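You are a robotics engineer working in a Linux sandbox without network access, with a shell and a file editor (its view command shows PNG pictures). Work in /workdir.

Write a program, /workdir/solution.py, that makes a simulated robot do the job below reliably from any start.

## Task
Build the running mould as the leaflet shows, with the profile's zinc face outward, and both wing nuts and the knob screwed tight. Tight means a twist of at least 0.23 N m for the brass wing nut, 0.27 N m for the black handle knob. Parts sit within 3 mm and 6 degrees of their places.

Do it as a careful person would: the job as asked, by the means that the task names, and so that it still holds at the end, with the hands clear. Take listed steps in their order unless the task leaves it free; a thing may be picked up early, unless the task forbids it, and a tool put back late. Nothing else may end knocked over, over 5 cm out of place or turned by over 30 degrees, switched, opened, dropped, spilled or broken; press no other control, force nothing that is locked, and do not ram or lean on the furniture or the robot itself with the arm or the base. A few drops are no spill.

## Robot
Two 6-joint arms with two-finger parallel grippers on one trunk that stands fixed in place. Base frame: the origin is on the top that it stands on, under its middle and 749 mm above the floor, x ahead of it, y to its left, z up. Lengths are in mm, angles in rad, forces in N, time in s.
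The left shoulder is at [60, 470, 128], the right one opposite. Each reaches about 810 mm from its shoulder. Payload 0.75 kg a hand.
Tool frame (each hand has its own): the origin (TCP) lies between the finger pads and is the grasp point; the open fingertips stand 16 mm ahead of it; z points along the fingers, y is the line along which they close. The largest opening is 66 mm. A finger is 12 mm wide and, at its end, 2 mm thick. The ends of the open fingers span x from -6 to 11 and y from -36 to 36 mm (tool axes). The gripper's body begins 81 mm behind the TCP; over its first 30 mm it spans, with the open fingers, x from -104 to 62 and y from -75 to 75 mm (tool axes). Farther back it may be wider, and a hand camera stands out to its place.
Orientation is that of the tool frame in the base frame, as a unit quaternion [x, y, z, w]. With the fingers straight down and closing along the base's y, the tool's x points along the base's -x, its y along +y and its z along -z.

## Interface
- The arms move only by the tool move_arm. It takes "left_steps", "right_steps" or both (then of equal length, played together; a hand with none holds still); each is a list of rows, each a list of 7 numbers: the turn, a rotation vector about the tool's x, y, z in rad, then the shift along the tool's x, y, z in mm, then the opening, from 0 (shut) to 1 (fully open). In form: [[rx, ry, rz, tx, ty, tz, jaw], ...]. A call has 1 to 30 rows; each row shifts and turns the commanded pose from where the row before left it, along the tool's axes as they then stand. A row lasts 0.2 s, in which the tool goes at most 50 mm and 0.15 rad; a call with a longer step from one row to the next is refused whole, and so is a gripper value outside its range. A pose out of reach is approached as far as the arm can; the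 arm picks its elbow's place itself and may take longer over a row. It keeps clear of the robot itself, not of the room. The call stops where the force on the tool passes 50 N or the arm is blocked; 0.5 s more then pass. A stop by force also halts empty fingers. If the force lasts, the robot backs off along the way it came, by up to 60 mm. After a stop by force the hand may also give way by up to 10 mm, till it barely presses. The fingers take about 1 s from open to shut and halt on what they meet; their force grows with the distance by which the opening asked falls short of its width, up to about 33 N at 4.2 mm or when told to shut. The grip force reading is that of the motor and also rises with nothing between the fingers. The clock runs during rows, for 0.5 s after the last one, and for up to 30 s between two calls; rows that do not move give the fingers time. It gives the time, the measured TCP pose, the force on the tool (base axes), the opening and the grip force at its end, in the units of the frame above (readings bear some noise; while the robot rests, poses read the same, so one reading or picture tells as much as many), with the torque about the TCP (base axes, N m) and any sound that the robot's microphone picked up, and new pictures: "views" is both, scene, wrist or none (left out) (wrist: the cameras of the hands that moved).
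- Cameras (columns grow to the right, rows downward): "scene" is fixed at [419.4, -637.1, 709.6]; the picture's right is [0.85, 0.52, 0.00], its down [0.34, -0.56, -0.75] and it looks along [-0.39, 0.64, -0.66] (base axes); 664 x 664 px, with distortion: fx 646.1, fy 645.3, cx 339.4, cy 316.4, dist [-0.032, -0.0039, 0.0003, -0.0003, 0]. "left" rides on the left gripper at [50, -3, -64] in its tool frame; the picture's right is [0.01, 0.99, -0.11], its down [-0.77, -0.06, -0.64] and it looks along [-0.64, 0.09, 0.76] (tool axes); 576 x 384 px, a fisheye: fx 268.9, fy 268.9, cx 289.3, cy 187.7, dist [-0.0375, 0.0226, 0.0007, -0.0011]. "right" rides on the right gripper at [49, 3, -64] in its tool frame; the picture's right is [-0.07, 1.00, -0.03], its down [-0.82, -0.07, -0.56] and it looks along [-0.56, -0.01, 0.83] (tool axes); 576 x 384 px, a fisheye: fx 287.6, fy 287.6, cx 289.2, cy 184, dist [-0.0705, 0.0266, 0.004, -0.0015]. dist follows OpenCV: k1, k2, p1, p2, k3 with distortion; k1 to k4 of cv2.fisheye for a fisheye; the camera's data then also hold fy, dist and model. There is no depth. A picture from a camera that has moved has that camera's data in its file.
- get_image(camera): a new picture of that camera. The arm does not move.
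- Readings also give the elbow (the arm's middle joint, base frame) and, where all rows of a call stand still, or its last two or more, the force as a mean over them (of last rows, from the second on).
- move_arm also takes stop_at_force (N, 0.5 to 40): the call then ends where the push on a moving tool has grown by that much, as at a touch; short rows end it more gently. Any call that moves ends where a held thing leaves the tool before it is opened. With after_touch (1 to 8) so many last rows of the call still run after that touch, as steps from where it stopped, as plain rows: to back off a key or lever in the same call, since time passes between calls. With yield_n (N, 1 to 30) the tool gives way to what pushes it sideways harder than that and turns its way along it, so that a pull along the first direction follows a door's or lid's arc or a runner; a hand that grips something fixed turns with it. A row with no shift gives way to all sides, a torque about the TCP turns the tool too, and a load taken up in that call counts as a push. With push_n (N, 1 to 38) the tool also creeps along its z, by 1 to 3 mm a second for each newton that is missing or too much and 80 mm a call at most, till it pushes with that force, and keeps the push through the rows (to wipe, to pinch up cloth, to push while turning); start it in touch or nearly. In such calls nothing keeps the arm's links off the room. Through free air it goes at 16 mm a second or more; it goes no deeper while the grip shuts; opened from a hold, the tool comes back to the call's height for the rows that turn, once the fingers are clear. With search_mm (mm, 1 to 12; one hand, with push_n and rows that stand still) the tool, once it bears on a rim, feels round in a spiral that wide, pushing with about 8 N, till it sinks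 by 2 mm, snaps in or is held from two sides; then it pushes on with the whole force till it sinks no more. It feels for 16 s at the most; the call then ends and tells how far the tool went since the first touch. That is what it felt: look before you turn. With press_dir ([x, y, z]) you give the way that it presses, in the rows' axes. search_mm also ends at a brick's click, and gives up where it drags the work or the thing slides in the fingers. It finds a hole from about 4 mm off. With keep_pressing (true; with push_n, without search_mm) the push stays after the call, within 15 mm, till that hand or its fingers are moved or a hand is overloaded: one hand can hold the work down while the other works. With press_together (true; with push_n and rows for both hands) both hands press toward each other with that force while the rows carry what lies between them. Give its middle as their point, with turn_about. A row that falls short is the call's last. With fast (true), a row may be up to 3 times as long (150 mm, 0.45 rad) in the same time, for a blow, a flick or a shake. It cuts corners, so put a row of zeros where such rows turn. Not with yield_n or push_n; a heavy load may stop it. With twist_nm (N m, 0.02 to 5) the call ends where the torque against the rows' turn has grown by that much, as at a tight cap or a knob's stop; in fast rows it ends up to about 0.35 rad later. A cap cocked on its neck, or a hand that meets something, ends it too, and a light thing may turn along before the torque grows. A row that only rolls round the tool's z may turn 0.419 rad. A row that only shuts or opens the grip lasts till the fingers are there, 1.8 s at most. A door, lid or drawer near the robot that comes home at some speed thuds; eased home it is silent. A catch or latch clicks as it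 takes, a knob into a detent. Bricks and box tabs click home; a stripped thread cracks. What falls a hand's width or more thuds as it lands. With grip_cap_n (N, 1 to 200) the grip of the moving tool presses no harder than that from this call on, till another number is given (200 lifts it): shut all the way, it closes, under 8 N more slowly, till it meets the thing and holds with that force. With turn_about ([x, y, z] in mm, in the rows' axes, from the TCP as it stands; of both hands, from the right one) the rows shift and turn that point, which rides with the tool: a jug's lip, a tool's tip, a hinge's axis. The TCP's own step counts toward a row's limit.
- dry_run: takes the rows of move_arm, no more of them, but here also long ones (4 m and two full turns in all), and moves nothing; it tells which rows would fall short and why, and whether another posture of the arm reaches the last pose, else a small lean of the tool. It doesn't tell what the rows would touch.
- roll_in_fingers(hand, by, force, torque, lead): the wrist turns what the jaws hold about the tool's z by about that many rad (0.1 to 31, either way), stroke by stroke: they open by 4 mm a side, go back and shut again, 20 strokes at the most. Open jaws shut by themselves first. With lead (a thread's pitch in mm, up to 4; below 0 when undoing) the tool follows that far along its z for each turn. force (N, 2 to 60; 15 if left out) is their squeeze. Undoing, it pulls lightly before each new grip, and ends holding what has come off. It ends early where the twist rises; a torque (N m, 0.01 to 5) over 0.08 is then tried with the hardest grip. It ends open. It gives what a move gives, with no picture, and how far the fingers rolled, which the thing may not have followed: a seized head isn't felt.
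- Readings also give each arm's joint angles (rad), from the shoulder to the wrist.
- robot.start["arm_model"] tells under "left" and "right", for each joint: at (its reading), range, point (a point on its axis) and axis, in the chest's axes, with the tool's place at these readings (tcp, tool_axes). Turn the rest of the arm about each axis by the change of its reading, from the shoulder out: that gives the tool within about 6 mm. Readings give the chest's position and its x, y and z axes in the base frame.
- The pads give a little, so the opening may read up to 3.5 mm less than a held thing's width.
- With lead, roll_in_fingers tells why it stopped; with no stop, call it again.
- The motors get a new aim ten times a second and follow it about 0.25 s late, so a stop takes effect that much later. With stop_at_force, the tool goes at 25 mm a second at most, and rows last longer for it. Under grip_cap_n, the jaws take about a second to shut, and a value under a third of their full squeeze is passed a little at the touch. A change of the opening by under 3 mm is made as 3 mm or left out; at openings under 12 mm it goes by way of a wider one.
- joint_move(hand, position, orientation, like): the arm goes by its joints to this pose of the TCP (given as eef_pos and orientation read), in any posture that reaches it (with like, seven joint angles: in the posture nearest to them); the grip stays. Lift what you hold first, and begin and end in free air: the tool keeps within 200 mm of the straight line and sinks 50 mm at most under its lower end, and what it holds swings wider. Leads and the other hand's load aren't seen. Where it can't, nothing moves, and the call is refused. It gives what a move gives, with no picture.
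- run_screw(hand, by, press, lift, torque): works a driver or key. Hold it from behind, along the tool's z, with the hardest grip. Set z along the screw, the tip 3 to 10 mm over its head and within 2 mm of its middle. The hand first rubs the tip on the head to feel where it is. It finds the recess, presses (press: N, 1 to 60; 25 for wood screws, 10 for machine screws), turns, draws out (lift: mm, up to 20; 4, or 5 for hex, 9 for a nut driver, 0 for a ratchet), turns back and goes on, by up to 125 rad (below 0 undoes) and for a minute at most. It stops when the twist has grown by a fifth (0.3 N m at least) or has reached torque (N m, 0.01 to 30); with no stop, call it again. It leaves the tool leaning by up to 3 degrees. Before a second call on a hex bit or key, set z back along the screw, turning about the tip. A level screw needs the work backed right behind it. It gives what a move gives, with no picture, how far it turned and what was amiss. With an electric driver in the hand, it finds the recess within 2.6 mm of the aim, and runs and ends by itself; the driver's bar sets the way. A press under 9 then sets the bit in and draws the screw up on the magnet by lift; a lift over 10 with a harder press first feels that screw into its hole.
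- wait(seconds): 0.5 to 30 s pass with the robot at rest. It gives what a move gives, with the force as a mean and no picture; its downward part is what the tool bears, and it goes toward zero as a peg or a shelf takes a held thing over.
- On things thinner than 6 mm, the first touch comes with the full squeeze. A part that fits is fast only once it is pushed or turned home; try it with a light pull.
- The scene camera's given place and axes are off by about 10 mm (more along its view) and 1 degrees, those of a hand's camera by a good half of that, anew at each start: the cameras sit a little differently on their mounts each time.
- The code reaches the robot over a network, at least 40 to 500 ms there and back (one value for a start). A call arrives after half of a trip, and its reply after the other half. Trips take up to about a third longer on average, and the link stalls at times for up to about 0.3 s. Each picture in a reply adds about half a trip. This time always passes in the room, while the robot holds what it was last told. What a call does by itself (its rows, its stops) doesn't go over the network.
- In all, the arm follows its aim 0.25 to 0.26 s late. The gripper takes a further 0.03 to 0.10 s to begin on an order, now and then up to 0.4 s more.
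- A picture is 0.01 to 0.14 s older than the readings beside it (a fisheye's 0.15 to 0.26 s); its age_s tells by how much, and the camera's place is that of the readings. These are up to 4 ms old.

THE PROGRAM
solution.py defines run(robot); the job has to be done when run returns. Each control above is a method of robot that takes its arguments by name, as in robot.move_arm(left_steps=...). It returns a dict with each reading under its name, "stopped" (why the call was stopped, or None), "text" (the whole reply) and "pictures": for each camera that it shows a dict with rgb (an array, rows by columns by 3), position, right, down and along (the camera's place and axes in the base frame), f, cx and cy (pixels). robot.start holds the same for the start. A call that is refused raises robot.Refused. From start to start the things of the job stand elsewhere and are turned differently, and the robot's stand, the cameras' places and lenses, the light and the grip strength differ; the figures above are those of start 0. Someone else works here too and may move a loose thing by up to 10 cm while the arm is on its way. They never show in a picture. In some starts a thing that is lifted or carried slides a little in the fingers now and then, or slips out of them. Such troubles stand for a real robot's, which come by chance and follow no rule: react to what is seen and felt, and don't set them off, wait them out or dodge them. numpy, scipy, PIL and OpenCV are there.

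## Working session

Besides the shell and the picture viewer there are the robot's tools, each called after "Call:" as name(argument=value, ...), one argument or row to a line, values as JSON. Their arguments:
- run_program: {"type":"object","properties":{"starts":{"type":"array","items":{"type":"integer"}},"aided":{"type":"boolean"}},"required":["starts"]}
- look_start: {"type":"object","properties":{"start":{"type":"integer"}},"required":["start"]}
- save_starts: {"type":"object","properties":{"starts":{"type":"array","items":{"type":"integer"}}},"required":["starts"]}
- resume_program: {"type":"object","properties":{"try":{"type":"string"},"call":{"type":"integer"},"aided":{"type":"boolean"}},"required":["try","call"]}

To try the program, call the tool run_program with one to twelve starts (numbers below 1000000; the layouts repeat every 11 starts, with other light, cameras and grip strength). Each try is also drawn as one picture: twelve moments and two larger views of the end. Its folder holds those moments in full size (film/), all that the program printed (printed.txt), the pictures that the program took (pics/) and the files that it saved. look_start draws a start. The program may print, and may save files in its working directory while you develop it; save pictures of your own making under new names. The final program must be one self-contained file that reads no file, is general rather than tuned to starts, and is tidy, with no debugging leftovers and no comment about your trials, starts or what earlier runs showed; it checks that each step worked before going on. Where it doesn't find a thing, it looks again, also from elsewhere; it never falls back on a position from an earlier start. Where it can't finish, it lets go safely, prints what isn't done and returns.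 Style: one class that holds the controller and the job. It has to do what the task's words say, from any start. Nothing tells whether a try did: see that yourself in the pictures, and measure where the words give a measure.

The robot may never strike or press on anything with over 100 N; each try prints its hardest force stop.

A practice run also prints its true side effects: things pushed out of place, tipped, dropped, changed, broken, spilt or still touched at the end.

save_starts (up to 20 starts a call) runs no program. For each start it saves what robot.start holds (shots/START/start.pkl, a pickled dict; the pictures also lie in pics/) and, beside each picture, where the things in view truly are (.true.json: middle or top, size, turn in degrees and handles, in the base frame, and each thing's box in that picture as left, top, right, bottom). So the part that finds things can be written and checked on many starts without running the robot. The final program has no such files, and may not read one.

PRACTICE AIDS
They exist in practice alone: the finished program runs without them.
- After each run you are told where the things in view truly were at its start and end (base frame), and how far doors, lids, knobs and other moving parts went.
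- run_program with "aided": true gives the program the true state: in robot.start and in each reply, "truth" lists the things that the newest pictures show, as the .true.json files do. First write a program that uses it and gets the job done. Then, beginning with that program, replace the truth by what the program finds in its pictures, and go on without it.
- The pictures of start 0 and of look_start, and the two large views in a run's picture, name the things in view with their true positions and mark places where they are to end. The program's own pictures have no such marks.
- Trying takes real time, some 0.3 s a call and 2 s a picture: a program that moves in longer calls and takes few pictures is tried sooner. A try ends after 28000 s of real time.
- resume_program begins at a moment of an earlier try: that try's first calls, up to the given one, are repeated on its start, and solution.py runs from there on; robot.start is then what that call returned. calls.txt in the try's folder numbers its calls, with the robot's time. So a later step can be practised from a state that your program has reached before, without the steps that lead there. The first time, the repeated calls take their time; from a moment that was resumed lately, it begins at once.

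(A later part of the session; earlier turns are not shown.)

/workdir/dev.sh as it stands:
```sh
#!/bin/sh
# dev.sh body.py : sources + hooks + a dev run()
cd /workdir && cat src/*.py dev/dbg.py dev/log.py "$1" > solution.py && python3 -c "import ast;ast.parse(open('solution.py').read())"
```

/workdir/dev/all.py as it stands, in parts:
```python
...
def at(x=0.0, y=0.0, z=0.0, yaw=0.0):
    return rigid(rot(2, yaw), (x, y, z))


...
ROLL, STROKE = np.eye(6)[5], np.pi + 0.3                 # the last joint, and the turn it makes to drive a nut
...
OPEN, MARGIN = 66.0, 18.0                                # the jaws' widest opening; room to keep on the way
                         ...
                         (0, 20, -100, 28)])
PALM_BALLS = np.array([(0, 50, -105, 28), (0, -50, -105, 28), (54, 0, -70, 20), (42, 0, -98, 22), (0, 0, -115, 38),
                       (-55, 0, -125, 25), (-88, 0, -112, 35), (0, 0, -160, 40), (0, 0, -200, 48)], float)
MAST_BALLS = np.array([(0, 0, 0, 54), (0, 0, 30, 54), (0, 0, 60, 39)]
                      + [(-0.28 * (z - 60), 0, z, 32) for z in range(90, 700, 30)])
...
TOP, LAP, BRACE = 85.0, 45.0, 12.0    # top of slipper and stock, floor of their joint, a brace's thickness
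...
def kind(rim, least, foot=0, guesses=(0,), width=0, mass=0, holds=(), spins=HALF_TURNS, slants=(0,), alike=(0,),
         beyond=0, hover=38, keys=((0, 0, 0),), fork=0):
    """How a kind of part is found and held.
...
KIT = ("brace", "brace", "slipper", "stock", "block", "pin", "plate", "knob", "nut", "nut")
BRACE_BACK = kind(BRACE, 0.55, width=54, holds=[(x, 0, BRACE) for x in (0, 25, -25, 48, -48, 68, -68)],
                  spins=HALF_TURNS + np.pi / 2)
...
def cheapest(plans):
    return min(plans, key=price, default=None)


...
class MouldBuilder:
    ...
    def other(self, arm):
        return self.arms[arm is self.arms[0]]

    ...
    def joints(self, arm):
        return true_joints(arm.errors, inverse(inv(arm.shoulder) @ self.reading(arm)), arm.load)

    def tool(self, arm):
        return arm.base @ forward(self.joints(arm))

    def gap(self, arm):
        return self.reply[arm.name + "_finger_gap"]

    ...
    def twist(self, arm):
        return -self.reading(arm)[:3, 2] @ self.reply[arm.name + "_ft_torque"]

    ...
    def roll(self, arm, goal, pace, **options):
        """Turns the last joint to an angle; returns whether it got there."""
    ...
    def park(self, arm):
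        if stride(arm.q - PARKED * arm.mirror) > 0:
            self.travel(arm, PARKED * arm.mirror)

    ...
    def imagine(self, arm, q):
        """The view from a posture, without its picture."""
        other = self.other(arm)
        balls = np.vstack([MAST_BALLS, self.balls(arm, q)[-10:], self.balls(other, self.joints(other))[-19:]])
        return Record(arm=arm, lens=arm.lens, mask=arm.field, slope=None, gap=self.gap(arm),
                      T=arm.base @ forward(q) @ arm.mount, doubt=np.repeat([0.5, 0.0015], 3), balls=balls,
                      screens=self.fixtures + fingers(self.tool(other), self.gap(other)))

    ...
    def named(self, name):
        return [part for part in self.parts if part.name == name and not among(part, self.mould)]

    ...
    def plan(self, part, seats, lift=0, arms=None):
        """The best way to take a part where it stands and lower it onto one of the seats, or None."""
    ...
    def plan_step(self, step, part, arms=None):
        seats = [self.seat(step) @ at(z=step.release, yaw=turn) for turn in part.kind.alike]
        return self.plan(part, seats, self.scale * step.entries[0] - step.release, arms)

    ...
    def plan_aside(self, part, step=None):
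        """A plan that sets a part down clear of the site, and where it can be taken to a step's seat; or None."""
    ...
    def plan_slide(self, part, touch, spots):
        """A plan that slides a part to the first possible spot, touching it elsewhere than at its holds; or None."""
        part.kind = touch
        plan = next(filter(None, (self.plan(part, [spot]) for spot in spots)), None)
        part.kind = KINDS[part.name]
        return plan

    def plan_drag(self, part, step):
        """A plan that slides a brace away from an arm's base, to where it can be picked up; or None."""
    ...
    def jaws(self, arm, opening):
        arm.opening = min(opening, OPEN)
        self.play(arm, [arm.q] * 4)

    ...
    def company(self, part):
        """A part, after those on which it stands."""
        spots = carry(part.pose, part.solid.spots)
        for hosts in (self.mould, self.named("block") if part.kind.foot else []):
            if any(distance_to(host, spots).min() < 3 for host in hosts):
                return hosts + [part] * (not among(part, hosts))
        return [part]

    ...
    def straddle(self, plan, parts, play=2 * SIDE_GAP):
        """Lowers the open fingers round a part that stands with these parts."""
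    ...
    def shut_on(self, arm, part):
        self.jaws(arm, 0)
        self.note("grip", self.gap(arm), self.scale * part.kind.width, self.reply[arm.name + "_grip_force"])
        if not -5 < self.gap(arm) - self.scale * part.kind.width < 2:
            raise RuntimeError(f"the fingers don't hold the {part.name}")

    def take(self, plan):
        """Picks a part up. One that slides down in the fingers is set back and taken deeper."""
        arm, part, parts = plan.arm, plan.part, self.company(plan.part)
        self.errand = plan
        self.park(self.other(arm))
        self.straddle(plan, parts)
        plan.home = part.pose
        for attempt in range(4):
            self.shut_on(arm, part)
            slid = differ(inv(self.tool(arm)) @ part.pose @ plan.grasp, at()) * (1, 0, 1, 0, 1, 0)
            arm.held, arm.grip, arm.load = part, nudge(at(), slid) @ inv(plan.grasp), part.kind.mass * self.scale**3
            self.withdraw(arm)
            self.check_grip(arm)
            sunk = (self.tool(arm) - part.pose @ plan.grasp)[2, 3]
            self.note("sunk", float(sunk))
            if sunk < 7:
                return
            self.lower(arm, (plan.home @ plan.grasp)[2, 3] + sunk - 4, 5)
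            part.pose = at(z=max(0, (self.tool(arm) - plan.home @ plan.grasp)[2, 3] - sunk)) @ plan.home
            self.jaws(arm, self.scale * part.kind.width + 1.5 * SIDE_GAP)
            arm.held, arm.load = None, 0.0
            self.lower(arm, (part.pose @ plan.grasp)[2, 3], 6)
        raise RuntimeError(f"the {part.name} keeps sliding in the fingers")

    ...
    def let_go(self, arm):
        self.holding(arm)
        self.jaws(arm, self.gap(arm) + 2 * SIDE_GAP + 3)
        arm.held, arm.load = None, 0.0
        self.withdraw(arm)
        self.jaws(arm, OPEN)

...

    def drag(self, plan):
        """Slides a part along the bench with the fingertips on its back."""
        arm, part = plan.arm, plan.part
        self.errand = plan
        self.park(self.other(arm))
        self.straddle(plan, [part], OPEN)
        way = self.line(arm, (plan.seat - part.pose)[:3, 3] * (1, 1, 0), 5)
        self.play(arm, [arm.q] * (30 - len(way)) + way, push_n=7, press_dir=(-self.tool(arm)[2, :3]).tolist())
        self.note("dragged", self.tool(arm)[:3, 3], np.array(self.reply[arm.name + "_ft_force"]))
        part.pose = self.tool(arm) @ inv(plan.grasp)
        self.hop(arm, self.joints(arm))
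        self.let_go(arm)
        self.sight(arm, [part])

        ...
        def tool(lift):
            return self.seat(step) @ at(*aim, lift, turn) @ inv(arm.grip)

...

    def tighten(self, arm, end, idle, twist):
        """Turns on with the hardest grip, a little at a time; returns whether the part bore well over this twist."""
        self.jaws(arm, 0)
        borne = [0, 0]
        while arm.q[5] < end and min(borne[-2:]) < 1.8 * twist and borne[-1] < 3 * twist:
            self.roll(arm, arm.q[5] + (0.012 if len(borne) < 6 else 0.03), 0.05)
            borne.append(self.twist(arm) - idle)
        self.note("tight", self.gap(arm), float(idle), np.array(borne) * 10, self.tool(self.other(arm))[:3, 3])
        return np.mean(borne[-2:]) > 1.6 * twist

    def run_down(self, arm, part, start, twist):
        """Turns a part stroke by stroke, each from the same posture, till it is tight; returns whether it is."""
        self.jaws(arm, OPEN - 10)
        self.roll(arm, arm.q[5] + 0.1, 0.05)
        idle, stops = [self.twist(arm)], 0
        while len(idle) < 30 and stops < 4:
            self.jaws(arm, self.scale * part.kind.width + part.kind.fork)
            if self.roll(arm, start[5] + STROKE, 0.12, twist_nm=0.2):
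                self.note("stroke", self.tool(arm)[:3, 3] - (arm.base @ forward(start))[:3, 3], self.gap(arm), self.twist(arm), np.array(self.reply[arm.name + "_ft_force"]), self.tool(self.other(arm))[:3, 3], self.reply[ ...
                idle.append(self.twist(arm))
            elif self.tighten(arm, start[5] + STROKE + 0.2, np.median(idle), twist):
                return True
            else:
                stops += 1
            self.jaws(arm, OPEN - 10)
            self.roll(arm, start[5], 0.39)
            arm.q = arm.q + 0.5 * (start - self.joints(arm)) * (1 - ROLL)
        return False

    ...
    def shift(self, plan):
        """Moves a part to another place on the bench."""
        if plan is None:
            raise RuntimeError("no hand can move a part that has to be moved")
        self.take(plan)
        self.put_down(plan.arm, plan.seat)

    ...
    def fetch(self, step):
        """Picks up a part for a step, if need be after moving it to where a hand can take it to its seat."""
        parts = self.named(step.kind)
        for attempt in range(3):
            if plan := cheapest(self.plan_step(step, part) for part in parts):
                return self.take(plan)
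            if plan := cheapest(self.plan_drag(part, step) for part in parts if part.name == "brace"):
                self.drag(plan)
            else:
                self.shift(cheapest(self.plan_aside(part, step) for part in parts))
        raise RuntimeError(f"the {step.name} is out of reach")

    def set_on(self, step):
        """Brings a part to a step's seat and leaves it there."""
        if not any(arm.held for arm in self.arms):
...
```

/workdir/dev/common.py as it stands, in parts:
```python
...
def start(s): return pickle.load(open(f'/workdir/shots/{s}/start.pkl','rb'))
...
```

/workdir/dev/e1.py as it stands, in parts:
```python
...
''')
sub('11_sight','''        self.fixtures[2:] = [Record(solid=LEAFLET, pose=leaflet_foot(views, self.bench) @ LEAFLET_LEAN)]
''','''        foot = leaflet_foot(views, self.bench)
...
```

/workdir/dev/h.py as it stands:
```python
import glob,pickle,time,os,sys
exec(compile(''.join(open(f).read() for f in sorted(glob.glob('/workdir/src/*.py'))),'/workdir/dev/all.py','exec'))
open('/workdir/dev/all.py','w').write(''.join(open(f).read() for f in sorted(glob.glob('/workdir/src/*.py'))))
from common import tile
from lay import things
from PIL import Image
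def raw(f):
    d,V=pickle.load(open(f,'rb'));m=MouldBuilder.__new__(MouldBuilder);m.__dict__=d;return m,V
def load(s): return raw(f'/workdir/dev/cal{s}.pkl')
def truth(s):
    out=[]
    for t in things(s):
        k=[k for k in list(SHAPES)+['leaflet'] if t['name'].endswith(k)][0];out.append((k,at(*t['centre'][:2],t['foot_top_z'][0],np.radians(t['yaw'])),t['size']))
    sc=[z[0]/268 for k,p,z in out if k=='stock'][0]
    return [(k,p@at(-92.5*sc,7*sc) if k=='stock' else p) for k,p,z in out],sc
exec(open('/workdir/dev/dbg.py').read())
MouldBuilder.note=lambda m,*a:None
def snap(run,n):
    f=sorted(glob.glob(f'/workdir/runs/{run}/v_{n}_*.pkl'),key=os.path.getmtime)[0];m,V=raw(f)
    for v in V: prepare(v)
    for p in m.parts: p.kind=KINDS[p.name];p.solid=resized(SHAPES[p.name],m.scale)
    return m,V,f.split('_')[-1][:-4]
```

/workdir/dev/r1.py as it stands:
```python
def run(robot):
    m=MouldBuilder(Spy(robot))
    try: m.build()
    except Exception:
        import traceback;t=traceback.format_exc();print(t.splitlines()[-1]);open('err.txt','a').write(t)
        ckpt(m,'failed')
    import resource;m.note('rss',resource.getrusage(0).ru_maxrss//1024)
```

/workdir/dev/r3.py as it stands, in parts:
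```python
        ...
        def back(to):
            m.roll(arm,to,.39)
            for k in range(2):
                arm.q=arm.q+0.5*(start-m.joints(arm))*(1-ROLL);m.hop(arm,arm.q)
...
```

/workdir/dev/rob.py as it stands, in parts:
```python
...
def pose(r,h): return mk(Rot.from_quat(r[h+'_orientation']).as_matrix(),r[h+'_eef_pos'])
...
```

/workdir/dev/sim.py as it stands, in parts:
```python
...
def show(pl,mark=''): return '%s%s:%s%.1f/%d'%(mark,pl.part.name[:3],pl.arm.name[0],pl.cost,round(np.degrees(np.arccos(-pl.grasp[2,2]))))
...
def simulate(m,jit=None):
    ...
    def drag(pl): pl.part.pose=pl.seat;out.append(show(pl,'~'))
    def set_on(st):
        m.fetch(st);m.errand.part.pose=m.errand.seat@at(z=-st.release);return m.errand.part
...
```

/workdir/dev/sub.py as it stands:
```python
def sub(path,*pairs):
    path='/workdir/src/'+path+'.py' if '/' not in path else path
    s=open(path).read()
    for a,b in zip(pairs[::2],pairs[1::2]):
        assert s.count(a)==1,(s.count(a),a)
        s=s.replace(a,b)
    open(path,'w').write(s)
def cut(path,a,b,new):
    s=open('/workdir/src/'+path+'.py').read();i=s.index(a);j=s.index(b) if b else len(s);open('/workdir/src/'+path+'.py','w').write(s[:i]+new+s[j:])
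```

View /workdir/dev/a.png

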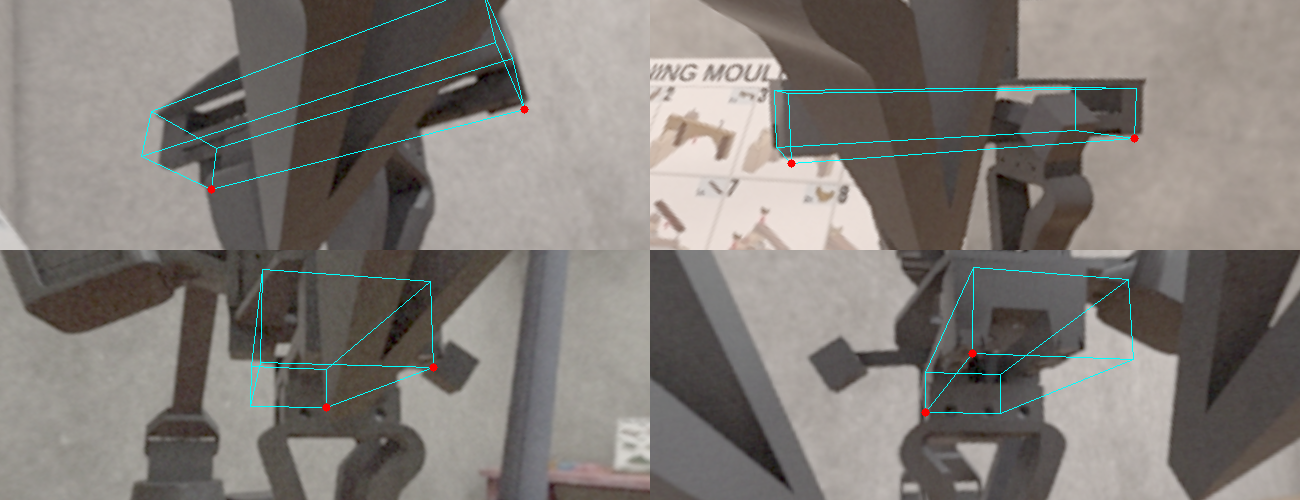

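```bash
cd /workdir/dev && cat > e2.py <<'EOF'
from sub import *
sub('01_geom','''PALM_BALLS = np.array([(0, 50, -105, 28), (0, -50, -105, 28), (54, 0, -70, 20), (42, 0, -98, 22), (0, 0, -115, 38),
                       (-55, 0, -125, 25), (-88, 0, -112, 35), (0, 0, -160, 40), (0, 0, -200, 48)], float)
''','''PALM_BALLS = np.array([(0, 65, -87, 19), (0, -65, -87, 19), (0, 42, -99, 28), (0, -42, -99, 28), (54, 0, -70, 20),
                       (42, 0, -98, 22), (0, 0, -115, 38), (-55, 0, -125, 25), (-88, 0, -112, 35), (0, 0, -160, 40),
                       (0, 0, -200, 48)], float)
''')
sub('11_sight','self.joints(other))[-19:]','self.joints(other))[-21:]')
cut('13_hand','    def tighten(','    def run_down','''    def tighten(self, arm, part, end, idle, twist):
        """Turns on with the hardest grip, a little at a time; returns whether the part bore well over this twist."""
        self.jaws(arm, 0)
        width, borne, peak = self.scale * part.kind.width, [0], 0
        losing = np.clip(self.gap(arm), width - 4, width - 1) - 1
        while arm.q[5] < end and peak < twist + 0.2 and borne[-1] < 3 * twist and self.gap(arm) > losing:
            self.roll(arm, arm.q[5] + (0.012 if len(borne) < 5 else 0.03), 0.05)
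            borne.append(self.twist(arm) - idle)
            peak = max(peak, np.mean(borne[-2:]))
        self.note("tight", self.gap(arm), float(idle), np.array(borne) * 10, self.tool(self.other(arm))[:3, 3])
        if peak < twist + 0.13 and self.gap(arm) < width - 6:
            raise RuntimeError(f"the {part.name} has left the fingers")
        return peak >= twist + 0.13

''')
sub('13_hand','''self.tighten(arm, start[5] + STROKE + 0.2, np.median(idle), twist)''','''self.tighten(arm, part, min(arm.q[5] + 0.7, start[5] + STROKE + 0.2), np.median(idle), twist)''',
'''while len(idle) < 30 and stops < 4:''','''while len(idle) < 30 and stops < 6:''',
'''    def drag(self, plan):
        """Slides a part along the bench with the fingertips on its back."""
        arm, part = plan.arm, plan.part
        self.errand = plan
        self.park(self.other(arm))
        self.straddle(plan, [part], OPEN)
''','''    def draw_in(self, plan):
        """Shuts the jaws off a part's middle, so that one finger draws it along the bench."""
        self.straddle(plan, [plan.part], OPEN)
        self.shut_on(plan.arm, plan.part)
        plan.part.pose = plan.part.pose @ at(y=plan.grasp[1, 3])
        self.let_go(plan.arm)

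    def drag(self, plan):
        """Slides a part along the bench with the fingertips on its back."""
        arm, part = plan.arm, plan.part
        self.straddle(plan, [part], OPEN)
''',
'''        arm, part, parts = plan.arm, plan.part, self.company(plan.part)
        self.errand = plan
        self.park(self.other(arm))
''','''        arm, part, parts = plan.arm, plan.part, self.company(plan.part)
        self.begin(plan)
''',
'''    def take(self, plan):
''','''    def begin(self, plan):
        self.errand = plan
        self.park(self.other(plan.arm))

    def take(self, plan):
''',
'''        self.straddle(plan, [plan.part], OPEN)
''','''        self.begin(plan)
        self.straddle(plan, [plan.part], OPEN)
''',
'''        self.straddle(plan, [part], OPEN)
''','''        self.begin(plan)
        self.straddle(plan, [part], OPEN)
''')
sub('05_job','''BRACE_BACK = ''','''BRACE_SIDES = kind(BRACE, 0.55, width=54, holds=list(product((0, 30, -30, 60, -60), (14.5, -14.5), (3,))))
BRACE_BACK = ''')
cut('14_build','''        parts = self.named(step.kind)
        for attempt in range(3):''','''        raise RuntimeError(f"the {step.name} is out of reach")''','''        parts = self.named(step.kind)
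        braces = [part for part in parts if part.name == "brace"]
        for attempt in range(4):
            if plan := cheapest(self.plan_step(step, part) for part in parts):
                return self.take(plan)
            if plan := cheapest(self.plan_aside(part, step) for part in parts if self.plan(part, [part.pose])):
                self.shift(plan)
            elif plan := cheapest(self.plan_slide(part, BRACE_SIDES, [part.pose]) for part in braces):
                self.draw_in(plan)
            elif plan := cheapest(self.plan_drag(part, step) for part in braces):
                self.drag(plan)
''')
sub('/workdir/dev/sim.py','''    def set_on(st):''','''    def draw_in(pl): pl.part.pose=pl.part.pose@at(y=pl.grasp[1,3]);out.append(show(pl,'>'))
    m.draw_in=draw_in
    def set_on(st):''')
EOF
python3 e2.py
(timeout 560 python3 sim.py ../runs/037_start* > s1.txt 2>&1 & timeout 560 python3 sim.py ../runs/038_start* > s2.txt 2>&1; wait); cat s1.txt s2.txt | cut -c1-260
```

```text
44 0 1.05 32s *nut:l1.0/0 *nut:l0.0/0 *sli:r0.0/0 [170 -73  70] sto:l0.0/0 pin:r0.1/0 pla:l0.1/0 bra:r0.2/0 >bra:r0.0/0 bra:r0.0/0 nut:l0.6/20 (r1.5) nut:l0.1/0 (l0.6) kno:l0.0/0 (l0.4)
45 1 0.97 18s *nut:r0.0/0 *sli:r0.1/0 [ 184  -60 -152] *sto:l0.0/0 sto:l0.8/30 pin:r0.1/0 pla:l0.8/30 bra:r0.2/0 bra:r0.2/0 nut:l0.1/0 (l0.4) nut:r0.1/0 (r0.4) kno:l0.8/30 (r0.5)
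46 2 1.01 21s *sli:l0.1/0 [307 -30 160] sto:r0.0/0 pin:r0.0/0 pla:r0.0/0 bra:l0.2/0 bra:l0.2/0 nut:r0.6/20 (l0.4) nut:r0.1/0 (r0.3) kno:r0.0/0 (r0.5)
47 3 0.98 19s *nut:l0.0/0 *sli:r0.0/0 [184 -29 130] sto:l0.0/0 pin:l0.0/0 pla:l0.0/0 bra:r0.3/0 bra:r0.0/0 nut:l0.1/0 (l0.3) nut:l0.4/10 (r0.3) kno:l0.0/0 (l0.6)
48 4 0.94 29s *sli:l0.0/0 [216  30 -50] sto:r0.0/0 pin:r0.1/0 pla:r0.0/0 bra:l0.3/0 bra:l0.3/0 nut:r0.1/0 (r0.3) nut:r0.6/20 (l0.4) kno:r0.0/0 (r0.5)
49 5 0.93 30s *nut:l1.1/0 *sli:r0.0/0 [ 185   30 -140] sto:l0.0/0 pin:l0.0/0 pla:l0.0/0 bra:r0.2/0 bra:r0.2/0 nut:l0.1/0 (l0.4) nut:l0.1/0 (r0.4) kno:l0.3/0 (l1.2)
50 6 1.03 28s *sli:r0.0/0 [ 171  -60 -150] sto:l1.1/20 pin:l0.3/10 pla:l1.1/20 bra:r0.4/0 >bra:r0.3/10 bra:r0.2/0 nut:l0.1/0 (l0.3) nut:r0.1/0 (r0.3) kno:l0.8/30 (r0.5)
51 7 1.00 27s *sli:r0.0/0 [ 187   15 -130] sto:l0.1/0 pin:l0.0/0 pla:l0.4/0 bra:r0.2/0 >bra:r1.0/20 bra:r1.0/20 nut:l0.1/0 (l0.3) nut:l0.3/10 (r0.3) kno:l0.5/20 (r0.5)
52 8 0.96 61s *sli:r0.0/0 [ 171  -46 -141] sto:l1.3/10 pin:l0.1/0 pla:l0.6/20 bra:r0.3/0 >bra:r0.8/0 bra:r0.5/0 nut:l0.1/0 (l0.4) nut:l0.6/20 (r0.5) kno:l0.8/30 (r0.5)
53 9 0.99 26s *sli:r0.0/0 [ 170   16 -130] sto:l0.1/0 pin:l0.0/0 pla:l0.3/0 bra:r0.3/0 bra:r0.0/0 nut:l0.1/0 (l0.6) nut:l0.2/0 (r0.3) kno:l0.6/20 (r1.2)
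54 10 1.00 14s *sli:l0.0/0 [201  45 -81] sto:r0.0/0 pin:l0.1/0 pla:r0.1/0 bra:l0.2/0 bra:l0.1/0 nut:r0.1/0 (r0.6) nut:l0.4/0 (l1.6) kno:r0.0/0 (r0.5)
55 0 1.05 22s *nut:r0.4/0 *sli:r0.0/0 [ 186  -44 -140] sto:l0.7/20 pin:r0.1/0 pla:l0.9/30 bra:r0.3/0 >bra:r0.0/0 bra:r0.0/0 nut:l0.1/0 (l0.3) nut:r0.7/20 (r0.3) kno:l0.8/30 (r0.5)
56 1 0.97 19s *nut:r0.0/0 *sli:r0.0/0 [154 -88  59] sto:l0.0/0 pin:r0.1/0 pla:l0.0/0 bra:r0.2/0 bra:r0.2/0 nut:r0.3/10 (r1.7) nut:l0.0/0 (l0.4) kno:l0.0/0 (l0.5)
57 2 1.00 21s *sli:l0.1/0 [306 -29 161] sto:r0.0/0 pin:r0.0/0 pla:r0.0/0 bra:l0.2/0 bra:l0.2/0 nut:r0.6/20 (l0.4) nut:r0.1/0 (r0.3) kno:r0.0/0 (r0.5)
58 3 0.98 27s *sli:r0.0/0 [201 -62 140] sto:l0.0/0 pin:l0.3/10 pla:l0.0/0 bra:r0.2/0 bra:r0.2/0 nut:l0.1/0 (l0.4) nut:l0.6/20 (r0.3) kno:l0.0/0 (r0.9)
59 4 0.94 31s *sli:l0.0/0 [217  30 -51] sto:r0.0/0 pin:r0.1/0 pla:r0.0/0 bra:l0.3/0 bra:l0.3/0 nut:r0.1/0 (r0.3) nut:r0.6/20 (l0.4) kno:r0.0/0 (r0.5)
60 5 0.93 33s *nut:l1.2/0 *sli:r0.0/0 [ 184   16 -131] sto:l0.0/0 pin:l0.0/0 pla:l0.1/0 bra:r0.2/0 bra:r0.2/0 nut:l0.1/0 (l0.4) nut:l0.1/0 (r0.4) kno:l0.5/20 (r0.6)
61 6 1.03 31s *sli:r0.0/0 [ 171  -59 -149] sto:l1.0/20 pin:l0.3/10 pla:l1.0/20 bra:r0.3/0 >bra:r0.3/10 bra:r0.2/0 nut:l0.1/0 (l0.3) nut:r0.2/0 (r0.3) kno:l0.8/30 (r0.5)
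62 7 1.00 27s *sli:r0.0/0 [ 186   14 -131] sto:l0.1/0 pin:l0.0/0 pla:l0.4/0 bra:r0.2/0 >bra:r1.0/20 bra:r1.0/20 nut:l0.1/0 (l0.3) nut:l0.3/10 (r0.3) kno:l0.5/20 (r0.5)
63 8 0.96 70s *sli:r0.0/0 [ 170  -44 -140] sto:l1.2/10 pin:l0.1/0 pla:l0.6/20 bra:r0.3/0 >bra:r0.8/0 bra:r0.5/0 nut:l0.1/0 (l0.4) nut:l0.6/20 (r0.5) kno:l0.9/30 (r0.5)
64 9 0.99 27s *sli:r0.0/0 [ 170   16 -131] sto:l0.0/0 pin:l0.0/0 pla:l0.3/0 bra:r0.3/0 bra:r0.0/0 nut:l0.1/0 (l0.6) nut:l0.3/0 (r0.3) kno:l0.6/20 (r2.6)
65 10 1.00 14s *sli:l0.0/0 [201   1 140] sto:r0.2/0 pin:l0.1/0 pla:r0.5/10 bra:l0.2/0 bra:l0.0/0 nut:l0.4/0 (l0.3) nut:r0.3/0 (r0.3) kno:r0.6/20 (l0.5)
```

```bash
cd /workdir/dev && cat > e3.py <<'EOF'
from sub import *
sub('13_hand','''part, end, idle, twist):''','''part, turn, idle, twist):''',
'''        while arm.q[5] < end and peak < twist + 0.2 and borne[-1] < 3 * twist and self.gap(arm) > losing:
            self.roll(arm, arm.q[5] + (0.012 if len(borne) < 5 else 0.03), 0.05)
''','''        for angle in arm.q[5] + np.r_[0.012:0.05:0.012, 0.08:turn:0.03]:
            if peak > twist + 0.2 or borne[-1] > 3 * twist or self.gap(arm) < losing:
                break
            self.roll(arm, angle, 0.05)
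''','''min(arm.q[5] + 0.7, start[5] + STROKE + 0.2)''','''min(0.75, start[5] + STROKE + 0.2 - arm.q[5])''')
EOF
python3 e3.py; (timeout 500 python3 syn.py "range(200,215)" > s1.txt 2>&1 & timeout 500 python3 syn.py "range(215,230)" > s2.txt 2>&1; wait); cat s1.txt s2.txt | wc -l; grep -hE "FAIL|Error" s1.txt s2.txt; cd ..; ./dev.sh dev/r1.py; df -h /workdir | tail -1
```

```text
30
215 0.99 3s FAIL there is no room to build the mould
/dev/vda        252G   24G   58G  29% /
```

```bash
cd /workdir/dev && cat why.py; python3 why.py 215 | cut -c1-250 | tail -12
```

```text
from syn import *
seeds=list(map(int,sys.argv[1:]))
W=np.full((380*((len(seeds)+1)//2),1200,3),255,np.uint8)
for i,s in enumerate(seeds):
    m=make(s);plot(m,W,np.array([300+600*(i%2),220+380*(i//2)]));cv2.putText(W,str(s),(20+600*(i%2),30+380*(i//2)),0,.8,(0,0,0))
    print(s,[(p.name,xyzt(p.pose)) for p in m.parts if not m.plan(p,[p.pose]) and p.name!='block'],xyzt(m.fixtures[2].pose))
Image.fromarray(W).save('a.png')
215 [('slipper', array([ 17.6, -94.9,  -0.9, 107.6]))] [-150.  -150.    -0.9   88. ]
```

View /workdir/dev/a.png

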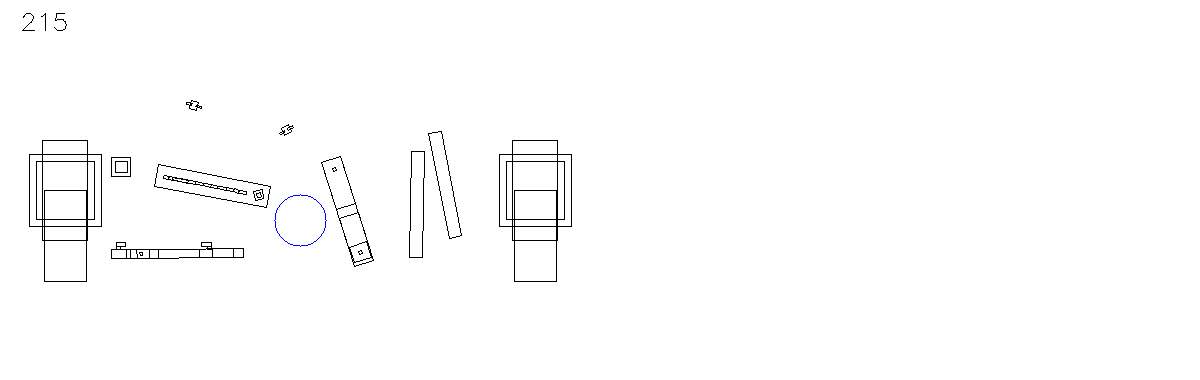

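Call:
run_program(
  starts=[66,67,68,69,70,71,72,73,74,75,76],
  aided=true,
)

```text
start 66: the program ran to its end; ended at 1965 s after 1440 calls; force stops 0; side effects: none; picture: runs/041_start66/film.png
truly, at the start (base frame, mm): slotted beech slipper middle [87.0, -123.0, 54.0], turned 97.0 degrees; notched pine stock middle [-130.0, 235.0, 54.0], turned 95.0 degrees; zinc profile plate middle [94.0, 183.0, 51.0], turned -91.0 degrees; dark wooden brace middle [77.0, -234.0, -3.0], turned -155.0 degrees; dark wooden brace middle [-25.0, -332.0, -3.0], turned -179.0 degrees; brass wing nut middle [145.0, 43.0, 1.0], turned 103.0 degrees; brass wing nut middle [235.0, 116.0, 1.0], turned 95.0 degrees; black handle knob middle [168.0, 293.0, 20.0], turned 81.0 degrees; slotted wooden block middle [93.0, 168.0, 3.0], turned 89.0 degrees
truly, at the end (base frame, mm): slotted beech slipper middle [151.0, -124.0, 54.0], turned 90.0 degrees; notched pine stock middle [158.0, -27.0, 54.0], turned 90.0 degrees; zinc profile plate middle [163.0, 3.0, 51.0], turned 90.0 degrees; red-headed locking pin middle [150.0, -124.0, 58.0], turned -132.0 degrees; dark wooden brace middle [195.0, -37.0, 86.0], turned 118.0 degrees; dark wooden brace middle [105.0, -39.0, 99.0], turned -118.0 degrees; brass wing nut middle [243.0, -124.0, 103.0], turned 54.0 degrees; brass wing nut middle [58.0, -124.0, 115.0], turned 33.0 degrees; black handle knob middle [151.0, 50.0, 134.0], turned -169.0 degrees
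The running mould is built and screwed tight.

start 67: the program ran to its end; ended at 2904 s after 1813 calls; force stops 0; side effects: none; picture: runs/041_start67/film.png
truly, at the start (base frame, mm): slotted beech slipper middle [15.0, -126.0, 52.0], turned 92.0 degrees; notched pine stock middle [-11.0, 195.0, 53.0], turned 84.0 degrees; zinc profile plate middle [118.0, 172.0, 49.0], turned -91.0 degrees; red-headed locking pin middle [116.0, 65.0, 34.0], turned -92.0 degrees; dark wooden brace middle [31.0, -229.0, 0.0], turned 169.0 degrees; dark wooden brace middle [-10.0, -311.0, 0.0], turned -164.0 degrees; brass wing nut middle [188.0, -3.0, 3.0], turned 103.0 degrees; brass wing nut middle [236.0, 223.0, 3.0], turned 90.0 degrees; black handle knob middle [183.0, 315.0, 21.0], turned 42.0 degrees; slotted wooden block middle [118.0, 157.0, 6.0], turned 89.0 degrees
truly, at the end (base frame, mm): slotted beech slipper middle [149.0, -73.0, 52.0], turned -151.0 degrees; notched pine stock middle [68.0, -111.0, 53.0], turned -151.0 degrees; zinc profile plate middle [42.0, -120.0, 49.0], turned -151.0 degrees; red-headed locking pin middle [148.0, -74.0, 56.0], turned 147.0 degrees; dark wooden brace middle [58.0, -76.0, 82.0], turned 57.0 degrees; dark wooden brace middle [100.0, -149.0, 94.0], turned 2.0 degrees; brass wing nut middle [191.0, -147.0, 109.0], turned 84.0 degrees; brass wing nut middle [107.0, 1.0, 97.0], turned 81.0 degrees; black handle knob middle [9.0, -152.0, 126.0], turned -131.0 degrees
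The running mould is built and screwed tight.

start 68: the program ran to its end; ended at 1492 s after 1056 calls; force stops 0; side effects: none; picture: runs/041_start68/film.png
truly, at the start (base frame, mm): slotted beech slipper middle [142.0, 179.0, 58.0], turned -88.0 degrees; notched pine stock middle [241.0, -266.0, 58.0], turned -127.0 degrees; zinc profile plate middle [138.0, -150.0, 55.0], turned 86.0 degrees; red-headed locking pin middle [146.0, -40.0, 39.0], turned -16.0 degrees; dark wooden brace middle [167.0, 275.0, 3.0], turned -5.0 degrees; dark wooden brace middle [198.0, 329.0, 3.0], turned -11.0 degrees; brass wing nut middle [53.0, -82.0, 7.0], turned -100.0 degrees; brass wing nut middle [-19.0, -173.0, 7.0], turned -55.0 degrees; black handle knob middle [9.0, -292.0, 25.0], turned -83.0 degrees; leaflet middle [482.0, -18.0, 125.0], turned -98.0 degrees; slotted wooden block middle [139.0, -135.0, 10.0], turned -94.0 degrees
truly, at the end (base frame, mm): slotted beech slipper middle [308.0, -28.0, 58.0], turned 160.0 degrees; notched pine stock middle [223.0, 9.0, 58.0], turned 161.0 degrees; zinc profile plate middle [197.0, 23.0, 55.0], turned 161.0 degrees; red-headed locking pin middle [308.0, -28.0, 62.0], turned -157.0 degrees; dark wooden brace middle [245.0, 41.0, 89.0], turned -172.0 degrees; dark wooden brace middle [215.0, -42.0, 101.0], turned -48.0 degrees; brass wing nut middle [2.0, -80.0, 7.0], turned -99.0 degrees; brass wing nut middle [339.0, 55.0, 105.0], turned 38.0 degrees; black handle knob middle [9.0, -292.0, 25.0], turned -83.0 degrees
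Mishap: the brace has slipped out of the fingers.
Mishap: the nut isn't where it should be.
Mishap: the high wing nut is out of reach.
Mishap: the high wing nut is out of reach.
Mishap: the high wing nut is out of reach.
Mishap: the high wing nut is out of reach.
Mishap: the high wing nut is out of reach.
Mishap: the high wing nut is out of reach.
Mishap: the high wing nut is out of reach.
Mishap: the high wing nut is out of reach.
Not done: high wing nut, knob.

start 69: the program ran to its end; ended at 1987 s after 1273 calls; force stops 0; side effects: none; picture: runs/041_start69/film.png
truly, at the start (base frame, mm): slotted beech slipper middle [112.0, -106.0, 56.0], turned 81.0 degrees; notched pine stock middle [-120.0, 204.0, 57.0], turned 87.0 degrees; zinc profile plate middle [109.0, 236.0, 53.0], turned -84.0 degrees; red-headed locking pin middle [120.0, 129.0, 38.0], turned -104.0 degrees; dark wooden brace middle [136.0, -224.0, 3.0], turned -180.0 degrees; dark wooden brace middle [173.0, -287.0, 3.0], turned -169.0 degrees; brass wing nut middle [193.0, 87.0, 7.0], turned 86.0 degrees; brass wing nut middle [234.0, 170.0, 7.0], turned 65.0 degrees; black handle knob middle [173.0, 357.0, 25.0], turned 136.0 degrees; slotted wooden block middle [110.0, 222.0, 9.0], turned 96.0 degrees
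truly, at the end (base frame, mm): slotted beech slipper middle [181.0, -36.0, 56.0], turned 128.0 degrees; notched pine stock middle [130.0, 38.0, 57.0], turned 128.0 degrees; zinc profile plate middle [117.0, 62.0, 53.0], turned 128.0 degrees; red-headed locking pin middle [181.0, -36.0, 60.0], turned 24.0 degrees; dark wooden brace middle [97.0, 0.0, 99.0], turned -79.0 degrees; dark wooden brace middle [164.0, 53.0, 87.0], turned -23.0 degrees; brass wing nut middle [113.0, -90.0, 114.0], turned 18.0 degrees; brass wing nut middle [249.0, 18.0, 102.0], turned 50.0 degrees; black handle knob middle [80.0, 90.0, 131.0], turned -68.0 degrees
The running mould is built and screwed tight.

start 70: the program ran to its end; ended at 1992 s after 1261 calls; force stops 0; side effects: none; picture: runs/041_start70/film.png
truly, at the start (base frame, mm): slotted beech slipper middle [168.0, 153.0, 54.0], turned -107.0 degrees; notched pine stock middle [142.0, -214.0, 54.0], turned 107.0 degrees; zinc profile plate middle [224.0, -156.0, 51.0], turned -68.0 degrees; red-headed locking pin middle [262.0, -252.0, 36.0], turned 147.0 degrees; dark wooden brace middle [158.0, 271.0, 3.0], turned 12.0 degrees; dark wooden brace middle [149.0, 342.0, 3.0], turned 11.0 degrees; brass wing nut middle [10.0, -106.0, 6.0], turned -115.0 degrees; brass wing nut middle [-3.0, -208.0, 6.0], turned -81.0 degrees; black handle knob middle [38.0, -285.0, 23.0], turned -61.0 degrees; leaflet middle [453.0, 197.0, 128.0], turned -98.0 degrees; slotted wooden block middle [229.0, -169.0, 9.0], turned 112.0 degrees
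truly, at the end (base frame, mm): slotted beech slipper middle [195.0, 13.0, 54.0], turned -50.0 degrees; notched pine stock middle [245.0, -58.0, 54.0], turned -50.0 degrees; zinc profile plate middle [258.0, -80.0, 51.0], turned -50.0 degrees; red-headed locking pin middle [195.0, 13.0, 58.0], turned 97.0 degrees; dark wooden brace middle [214.0, -73.0, 83.0], turned -22.0 degrees; dark wooden brace middle [276.0, -20.0, 94.0], turned 102.0 degrees; brass wing nut middle [258.0, 67.0, 109.0], turned 16.0 degrees; brass wing nut middle [131.0, -41.0, 98.0], turned -117.0 degrees; black handle knob middle [294.0, -106.0, 126.0], turned -20.0 degrees; leaflet middle [453.0, 197.0, 128.0], turned -98.0 degrees
Mishap: the plate isn't where it should be.
The running mould is built and screwed tight.

start 71: the program ran to its end; ended at 2359 s after 1238 calls; force stops 0; side effects: none; picture: runs/041_start71/film.png
truly, at the start (base frame, mm): slotted beech slipper middle [97.0, -110.0, 52.0], turned 81.0 degrees; notched pine stock middle [-41.0, 232.0, 52.0], turned 113.0 degrees; zinc profile plate middle [54.0, 195.0, 49.0], turned -80.0 degrees; red-headed locking pin middle [71.0, 94.0, 34.0], turned -55.0 degrees; dark wooden brace middle [145.0, -205.0, 1.0], turned -174.0 degrees; dark wooden brace middle [-42.0, -332.0, 1.0], turned 166.0 degrees; brass wing nut middle [90.0, 45.0, 5.0], turned 44.0 degrees; brass wing nut middle [254.0, 150.0, 5.0], turned 95.0 degrees; black handle knob middle [115.0, 212.0, 21.0], turned 73.0 degrees; slotted wooden block middle [57.0, 181.0, 7.0], turned 100.0 degrees
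truly, at the end (base frame, mm): slotted beech slipper middle [185.0, 28.0, 52.0], turned -140.0 degrees; notched pine stock middle [115.0, -21.0, 52.0], turned -141.0 degrees; zinc profile plate middle [92.0, -34.0, 49.0], turned -141.0 degrees; red-headed locking pin middle [185.0, 29.0, 55.0], turned 163.0 degrees; dark wooden brace middle [99.0, 11.0, 81.0], turned -112.0 degrees; dark wooden brace middle [152.0, -52.0, 92.0], turned -168.0 degrees; brass wing nut middle [237.0, -35.0, 106.0], turned 31.0 degrees; brass wing nut middle [132.0, 92.0, 95.0], turned -148.0 degrees; black handle knob middle [66.0, -69.0, 123.0], turned 101.0 degrees
The running mould is built and screwed tight.

start 72: the program ran to its end; ended at 2532 s after 1362 calls; force stops 0; side effects: none; picture: runs/041_start72/film.png
truly, at the start (base frame, mm): slotted beech slipper middle [53.0, -131.0, 57.0], turned 110.0 degrees; notched pine stock middle [-66.0, 218.0, 57.0], turned 115.0 degrees; zinc profile plate middle [81.0, 233.0, 54.0], turned -98.0 degrees; red-headed locking pin middle [66.0, 120.0, 37.0], turned 62.0 degrees; dark wooden brace middle [51.0, -254.0, 1.0], turned -179.0 degrees; dark wooden brace middle [-3.0, -334.0, 1.0], turned -179.0 degrees; brass wing nut middle [214.0, 46.0, 5.0], turned 91.0 degrees; brass wing nut middle [192.0, 183.0, 5.0], turned 71.0 degrees; black handle knob middle [239.0, 321.0, 23.0], turned 120.0 degrees; slotted wooden block middle [79.0, 218.0, 7.0], turned 82.0 degrees
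truly, at the end (base frame, mm): slotted beech slipper middle [170.0, -63.0, 57.0], turned -150.0 degrees; notched pine stock middle [84.0, -105.0, 57.0], turned -150.0 degrees; zinc profile plate middle [56.0, -115.0, 54.0], turned -150.0 degrees; red-headed locking pin middle [169.0, -64.0, 61.0], turned -90.0 degrees; dark wooden brace middle [74.0, -67.0, 89.0], turned 58.0 degrees; dark wooden brace middle [119.0, -146.0, 101.0], turned 2.0 degrees; brass wing nut middle [215.0, -142.0, 117.0], turned -155.0 degrees; brass wing nut middle [124.0, 16.0, 105.0], turned -163.0 degrees; black handle knob middle [22.0, -149.0, 136.0], turned 98.0 degrees
Mishap: the nut isn't where it should be.
The running mould is built and screwed tight.

start 73: the program ran to its end; ended at 1842 s after 1611 calls; force stops 0; side effects: none; picture: runs/041_start73/film.png
truly, at the start (base frame, mm): slotted beech slipper middle [55.0, -169.0, 55.0], turned 79.0 degrees; notched pine stock middle [-29.0, 215.0, 55.0], turned 115.0 degrees; zinc profile plate middle [97.0, 247.0, 52.0], turned -86.0 degrees; red-headed locking pin middle [105.0, 137.0, 36.0], turned 16.0 degrees; dark wooden brace middle [173.0, -238.0, 1.0], turned -178.0 degrees; dark wooden brace middle [42.0, -347.0, 1.0], turned -170.0 degrees; brass wing nut middle [208.0, 123.0, 4.0], turned 100.0 degrees; brass wing nut middle [244.0, 166.0, 4.0], turned 130.0 degrees; black handle knob middle [187.0, 300.0, 22.0], turned 95.0 degrees; slotted wooden block middle [98.0, 232.0, 7.0], turned 94.0 degrees
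truly, at the end (base frame, mm): slotted beech slipper middle [183.0, 17.0, 55.0], turned -130.0 degrees; notched pine stock middle [118.0, -50.0, 55.0], turned -130.0 degrees; zinc profile plate middle [95.0, -69.0, 52.0], turned -130.0 degrees; red-headed locking pin middle [183.0, 16.0, 59.0], turned -114.0 degrees; dark wooden brace middle [97.0, -18.0, 86.0], turned -102.0 degrees; dark wooden brace middle [163.0, -75.0, 98.0], turned 22.0 degrees; brass wing nut middle [251.0, -40.0, 114.0], turned -92.0 degrees; brass wing nut middle [115.0, 73.0, 101.0], turned 91.0 degrees; black handle knob middle [76.0, -111.0, 132.0], turned 136.0 degrees
The running mould is built and screwed tight.

start 74: the program ran to its end; ended at 2827 s after 1509 calls; force stops 0; side effects: none; picture: runs/041_start74/film.png
truly, at the start (base frame, mm): slotted beech slipper middle [99.0, -156.0, 54.0], turned 94.0 degrees; notched pine stock middle [-124.0, 128.0, 55.0], turned 93.0 degrees; zinc profile plate middle [58.0, 217.0, 52.0], turned -66.0 degrees; red-headed locking pin middle [101.0, 120.0, 36.0], turned 1.0 degrees; dark wooden brace middle [95.0, -257.0, 2.0], turned -178.0 degrees; dark wooden brace middle [89.0, -332.0, 2.0], turned 179.0 degrees; brass wing nut middle [154.0, 80.0, 6.0], turned 99.0 degrees; brass wing nut middle [205.0, 173.0, 6.0], turned 72.0 degrees; black handle knob middle [72.0, 337.0, 23.0], turned 68.0 degrees; slotted wooden block middle [64.0, 204.0, 8.0], turned 114.0 degrees
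truly, at the end (base frame, mm): slotted beech slipper middle [165.0, -48.0, 54.0], turned -141.0 degrees; notched pine stock middle [92.0, -100.0, 55.0], turned -140.0 degrees; zinc profile plate middle [68.0, -114.0, 52.0], turned -141.0 degrees; red-headed locking pin middle [165.0, -48.0, 58.0], turned -110.0 degrees; dark wooden brace middle [77.0, -67.0, 84.0], turned -112.0 degrees; dark wooden brace middle [130.0, -132.0, 96.0], turned -169.0 degrees; brass wing nut middle [219.0, -114.0, 111.0], turned -150.0 degrees; brass wing nut middle [112.0, 18.0, 99.0], turned -149.0 degrees; black handle knob middle [42.0, -150.0, 128.0], turned 119.0 degrees
Mishap: the stock has slipped out of the fingers.
The running mould is built and screwed tight.

start 75: the program ran to its end; ended at 4189 s after 2331 calls; force stops 0; side effects: none; picture: runs/041_start75/film.png
truly, at the start (base frame, mm): slotted beech slipper middle [38.0, -144.0, 58.0], turned 103.0 degrees; notched pine stock middle [-65.0, 192.0, 59.0], turned 94.0 degrees; zinc profile plate middle [52.0, 234.0, 55.0], turned -110.0 degrees; red-headed locking pin middle [15.0, 132.0, 40.0], turned -169.0 degrees; dark wooden brace middle [94.0, -247.0, 5.0], turned -168.0 degrees; dark wooden brace middle [104.0, -304.0, 5.0], turned -177.0 degrees; brass wing nut middle [185.0, 125.0, 8.0], turned 75.0 degrees; brass wing nut middle [207.0, 219.0, 8.0], turned 127.0 degrees; black handle knob middle [161.0, 377.0, 26.0], turned 91.0 degrees
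truly, at the end (base frame, mm): slotted beech slipper middle [167.0, 15.0, 58.0], turned -132.0 degrees; notched pine stock middle [101.0, -48.0, 59.0], turned -132.0 degrees; zinc profile plate middle [78.0, -66.0, 56.0], turned -132.0 degrees; red-headed locking pin middle [167.0, 15.0, 63.0], turned 60.0 degrees; dark wooden brace middle [146.0, -75.0, 101.0], turned 21.0 degrees; dark wooden brace middle [79.0, -17.0, 89.0], turned -103.0 degrees; brass wing nut middle [232.0, -43.0, 116.0], turned 174.0 degrees; brass wing nut middle [102.0, 73.0, 104.0], turned -103.0 degrees; black handle knob middle [58.0, -107.0, 140.0], turned -159.0 degrees
Mishap: the knob doesn't go in.
Mishap: the hands have no room to screw the knob.
Mishap: the knob is nowhere to be seen.
Mishap: the knob is nowhere to be seen.
Mishap: the knob is nowhere to be seen.
Mishap: the knob is nowhere to be seen.
Mishap: the knob is nowhere to be seen.
Mishap: the knob is nowhere to be seen.
Not done: knob.

start 76: the program ran to its end; ended at 2760 s after 1763 calls; force stops 0; side effects: none; picture: runs/041_start76/film.png
truly, at the start (base frame, mm): slotted beech slipper middle [190.0, 134.0, 59.0], turned -88.0 degrees; notched pine stock middle [210.0, -280.0, 60.0], turned -71.0 degrees; zinc profile plate middle [299.0, -130.0, 56.0], turned 96.0 degrees; red-headed locking pin middle [287.0, -21.0, 41.0], turned -84.0 degrees; dark wooden brace middle [75.0, 245.0, 6.0], turned 11.0 degrees; dark wooden brace middle [234.0, 351.0, 6.0], turned 15.0 degrees; brass wing nut middle [106.0, -183.0, 9.0], turned -116.0 degrees; brass wing nut middle [67.0, -98.0, 9.0], turned -103.0 degrees; black handle knob middle [113.0, -295.0, 27.0], turned -41.0 degrees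; leaflet middle [445.0, 41.0, 129.0], turned -78.0 degrees; slotted wooden block middle [298.0, -115.0, 12.0], turned -84.0 degrees
truly, at the end (base frame, mm): slotted beech slipper middle [202.0, 46.0, 59.0], turned -79.0 degrees; notched pine stock middle [211.0, -46.0, 60.0], turned -80.0 degrees; zinc profile plate middle [211.0, -75.0, 56.0], turned -80.0 degrees; red-headed locking pin middle [201.0, 46.0, 63.0], turned -164.0 degrees; dark wooden brace middle [259.0, -27.0, 102.0], turned 72.0 degrees; dark wooden brace middle [174.0, -43.0, 90.0], turned 128.0 degrees; brass wing nut middle [115.0, 30.0, 106.0], turned -143.0 degrees; brass wing nut middle [288.0, 62.0, 118.0], turned -122.0 degrees; black handle knob middle [179.0, -350.0, 27.0], turned 140.0 degrees
Mishap: the knob isn't where it should be.
Mishap: the knob is nowhere to be seen.
Mishap: the knob is nowhere to be seen.
Mishap: the knob is nowhere to be seen.
Mishap: the fingers don't hold the knob.
Mishap: the knob is nowhere to be seen.
Mishap: the knob is nowhere to be seen.
Mishap: the knob isn't where it should be.
Not done: knob.
```

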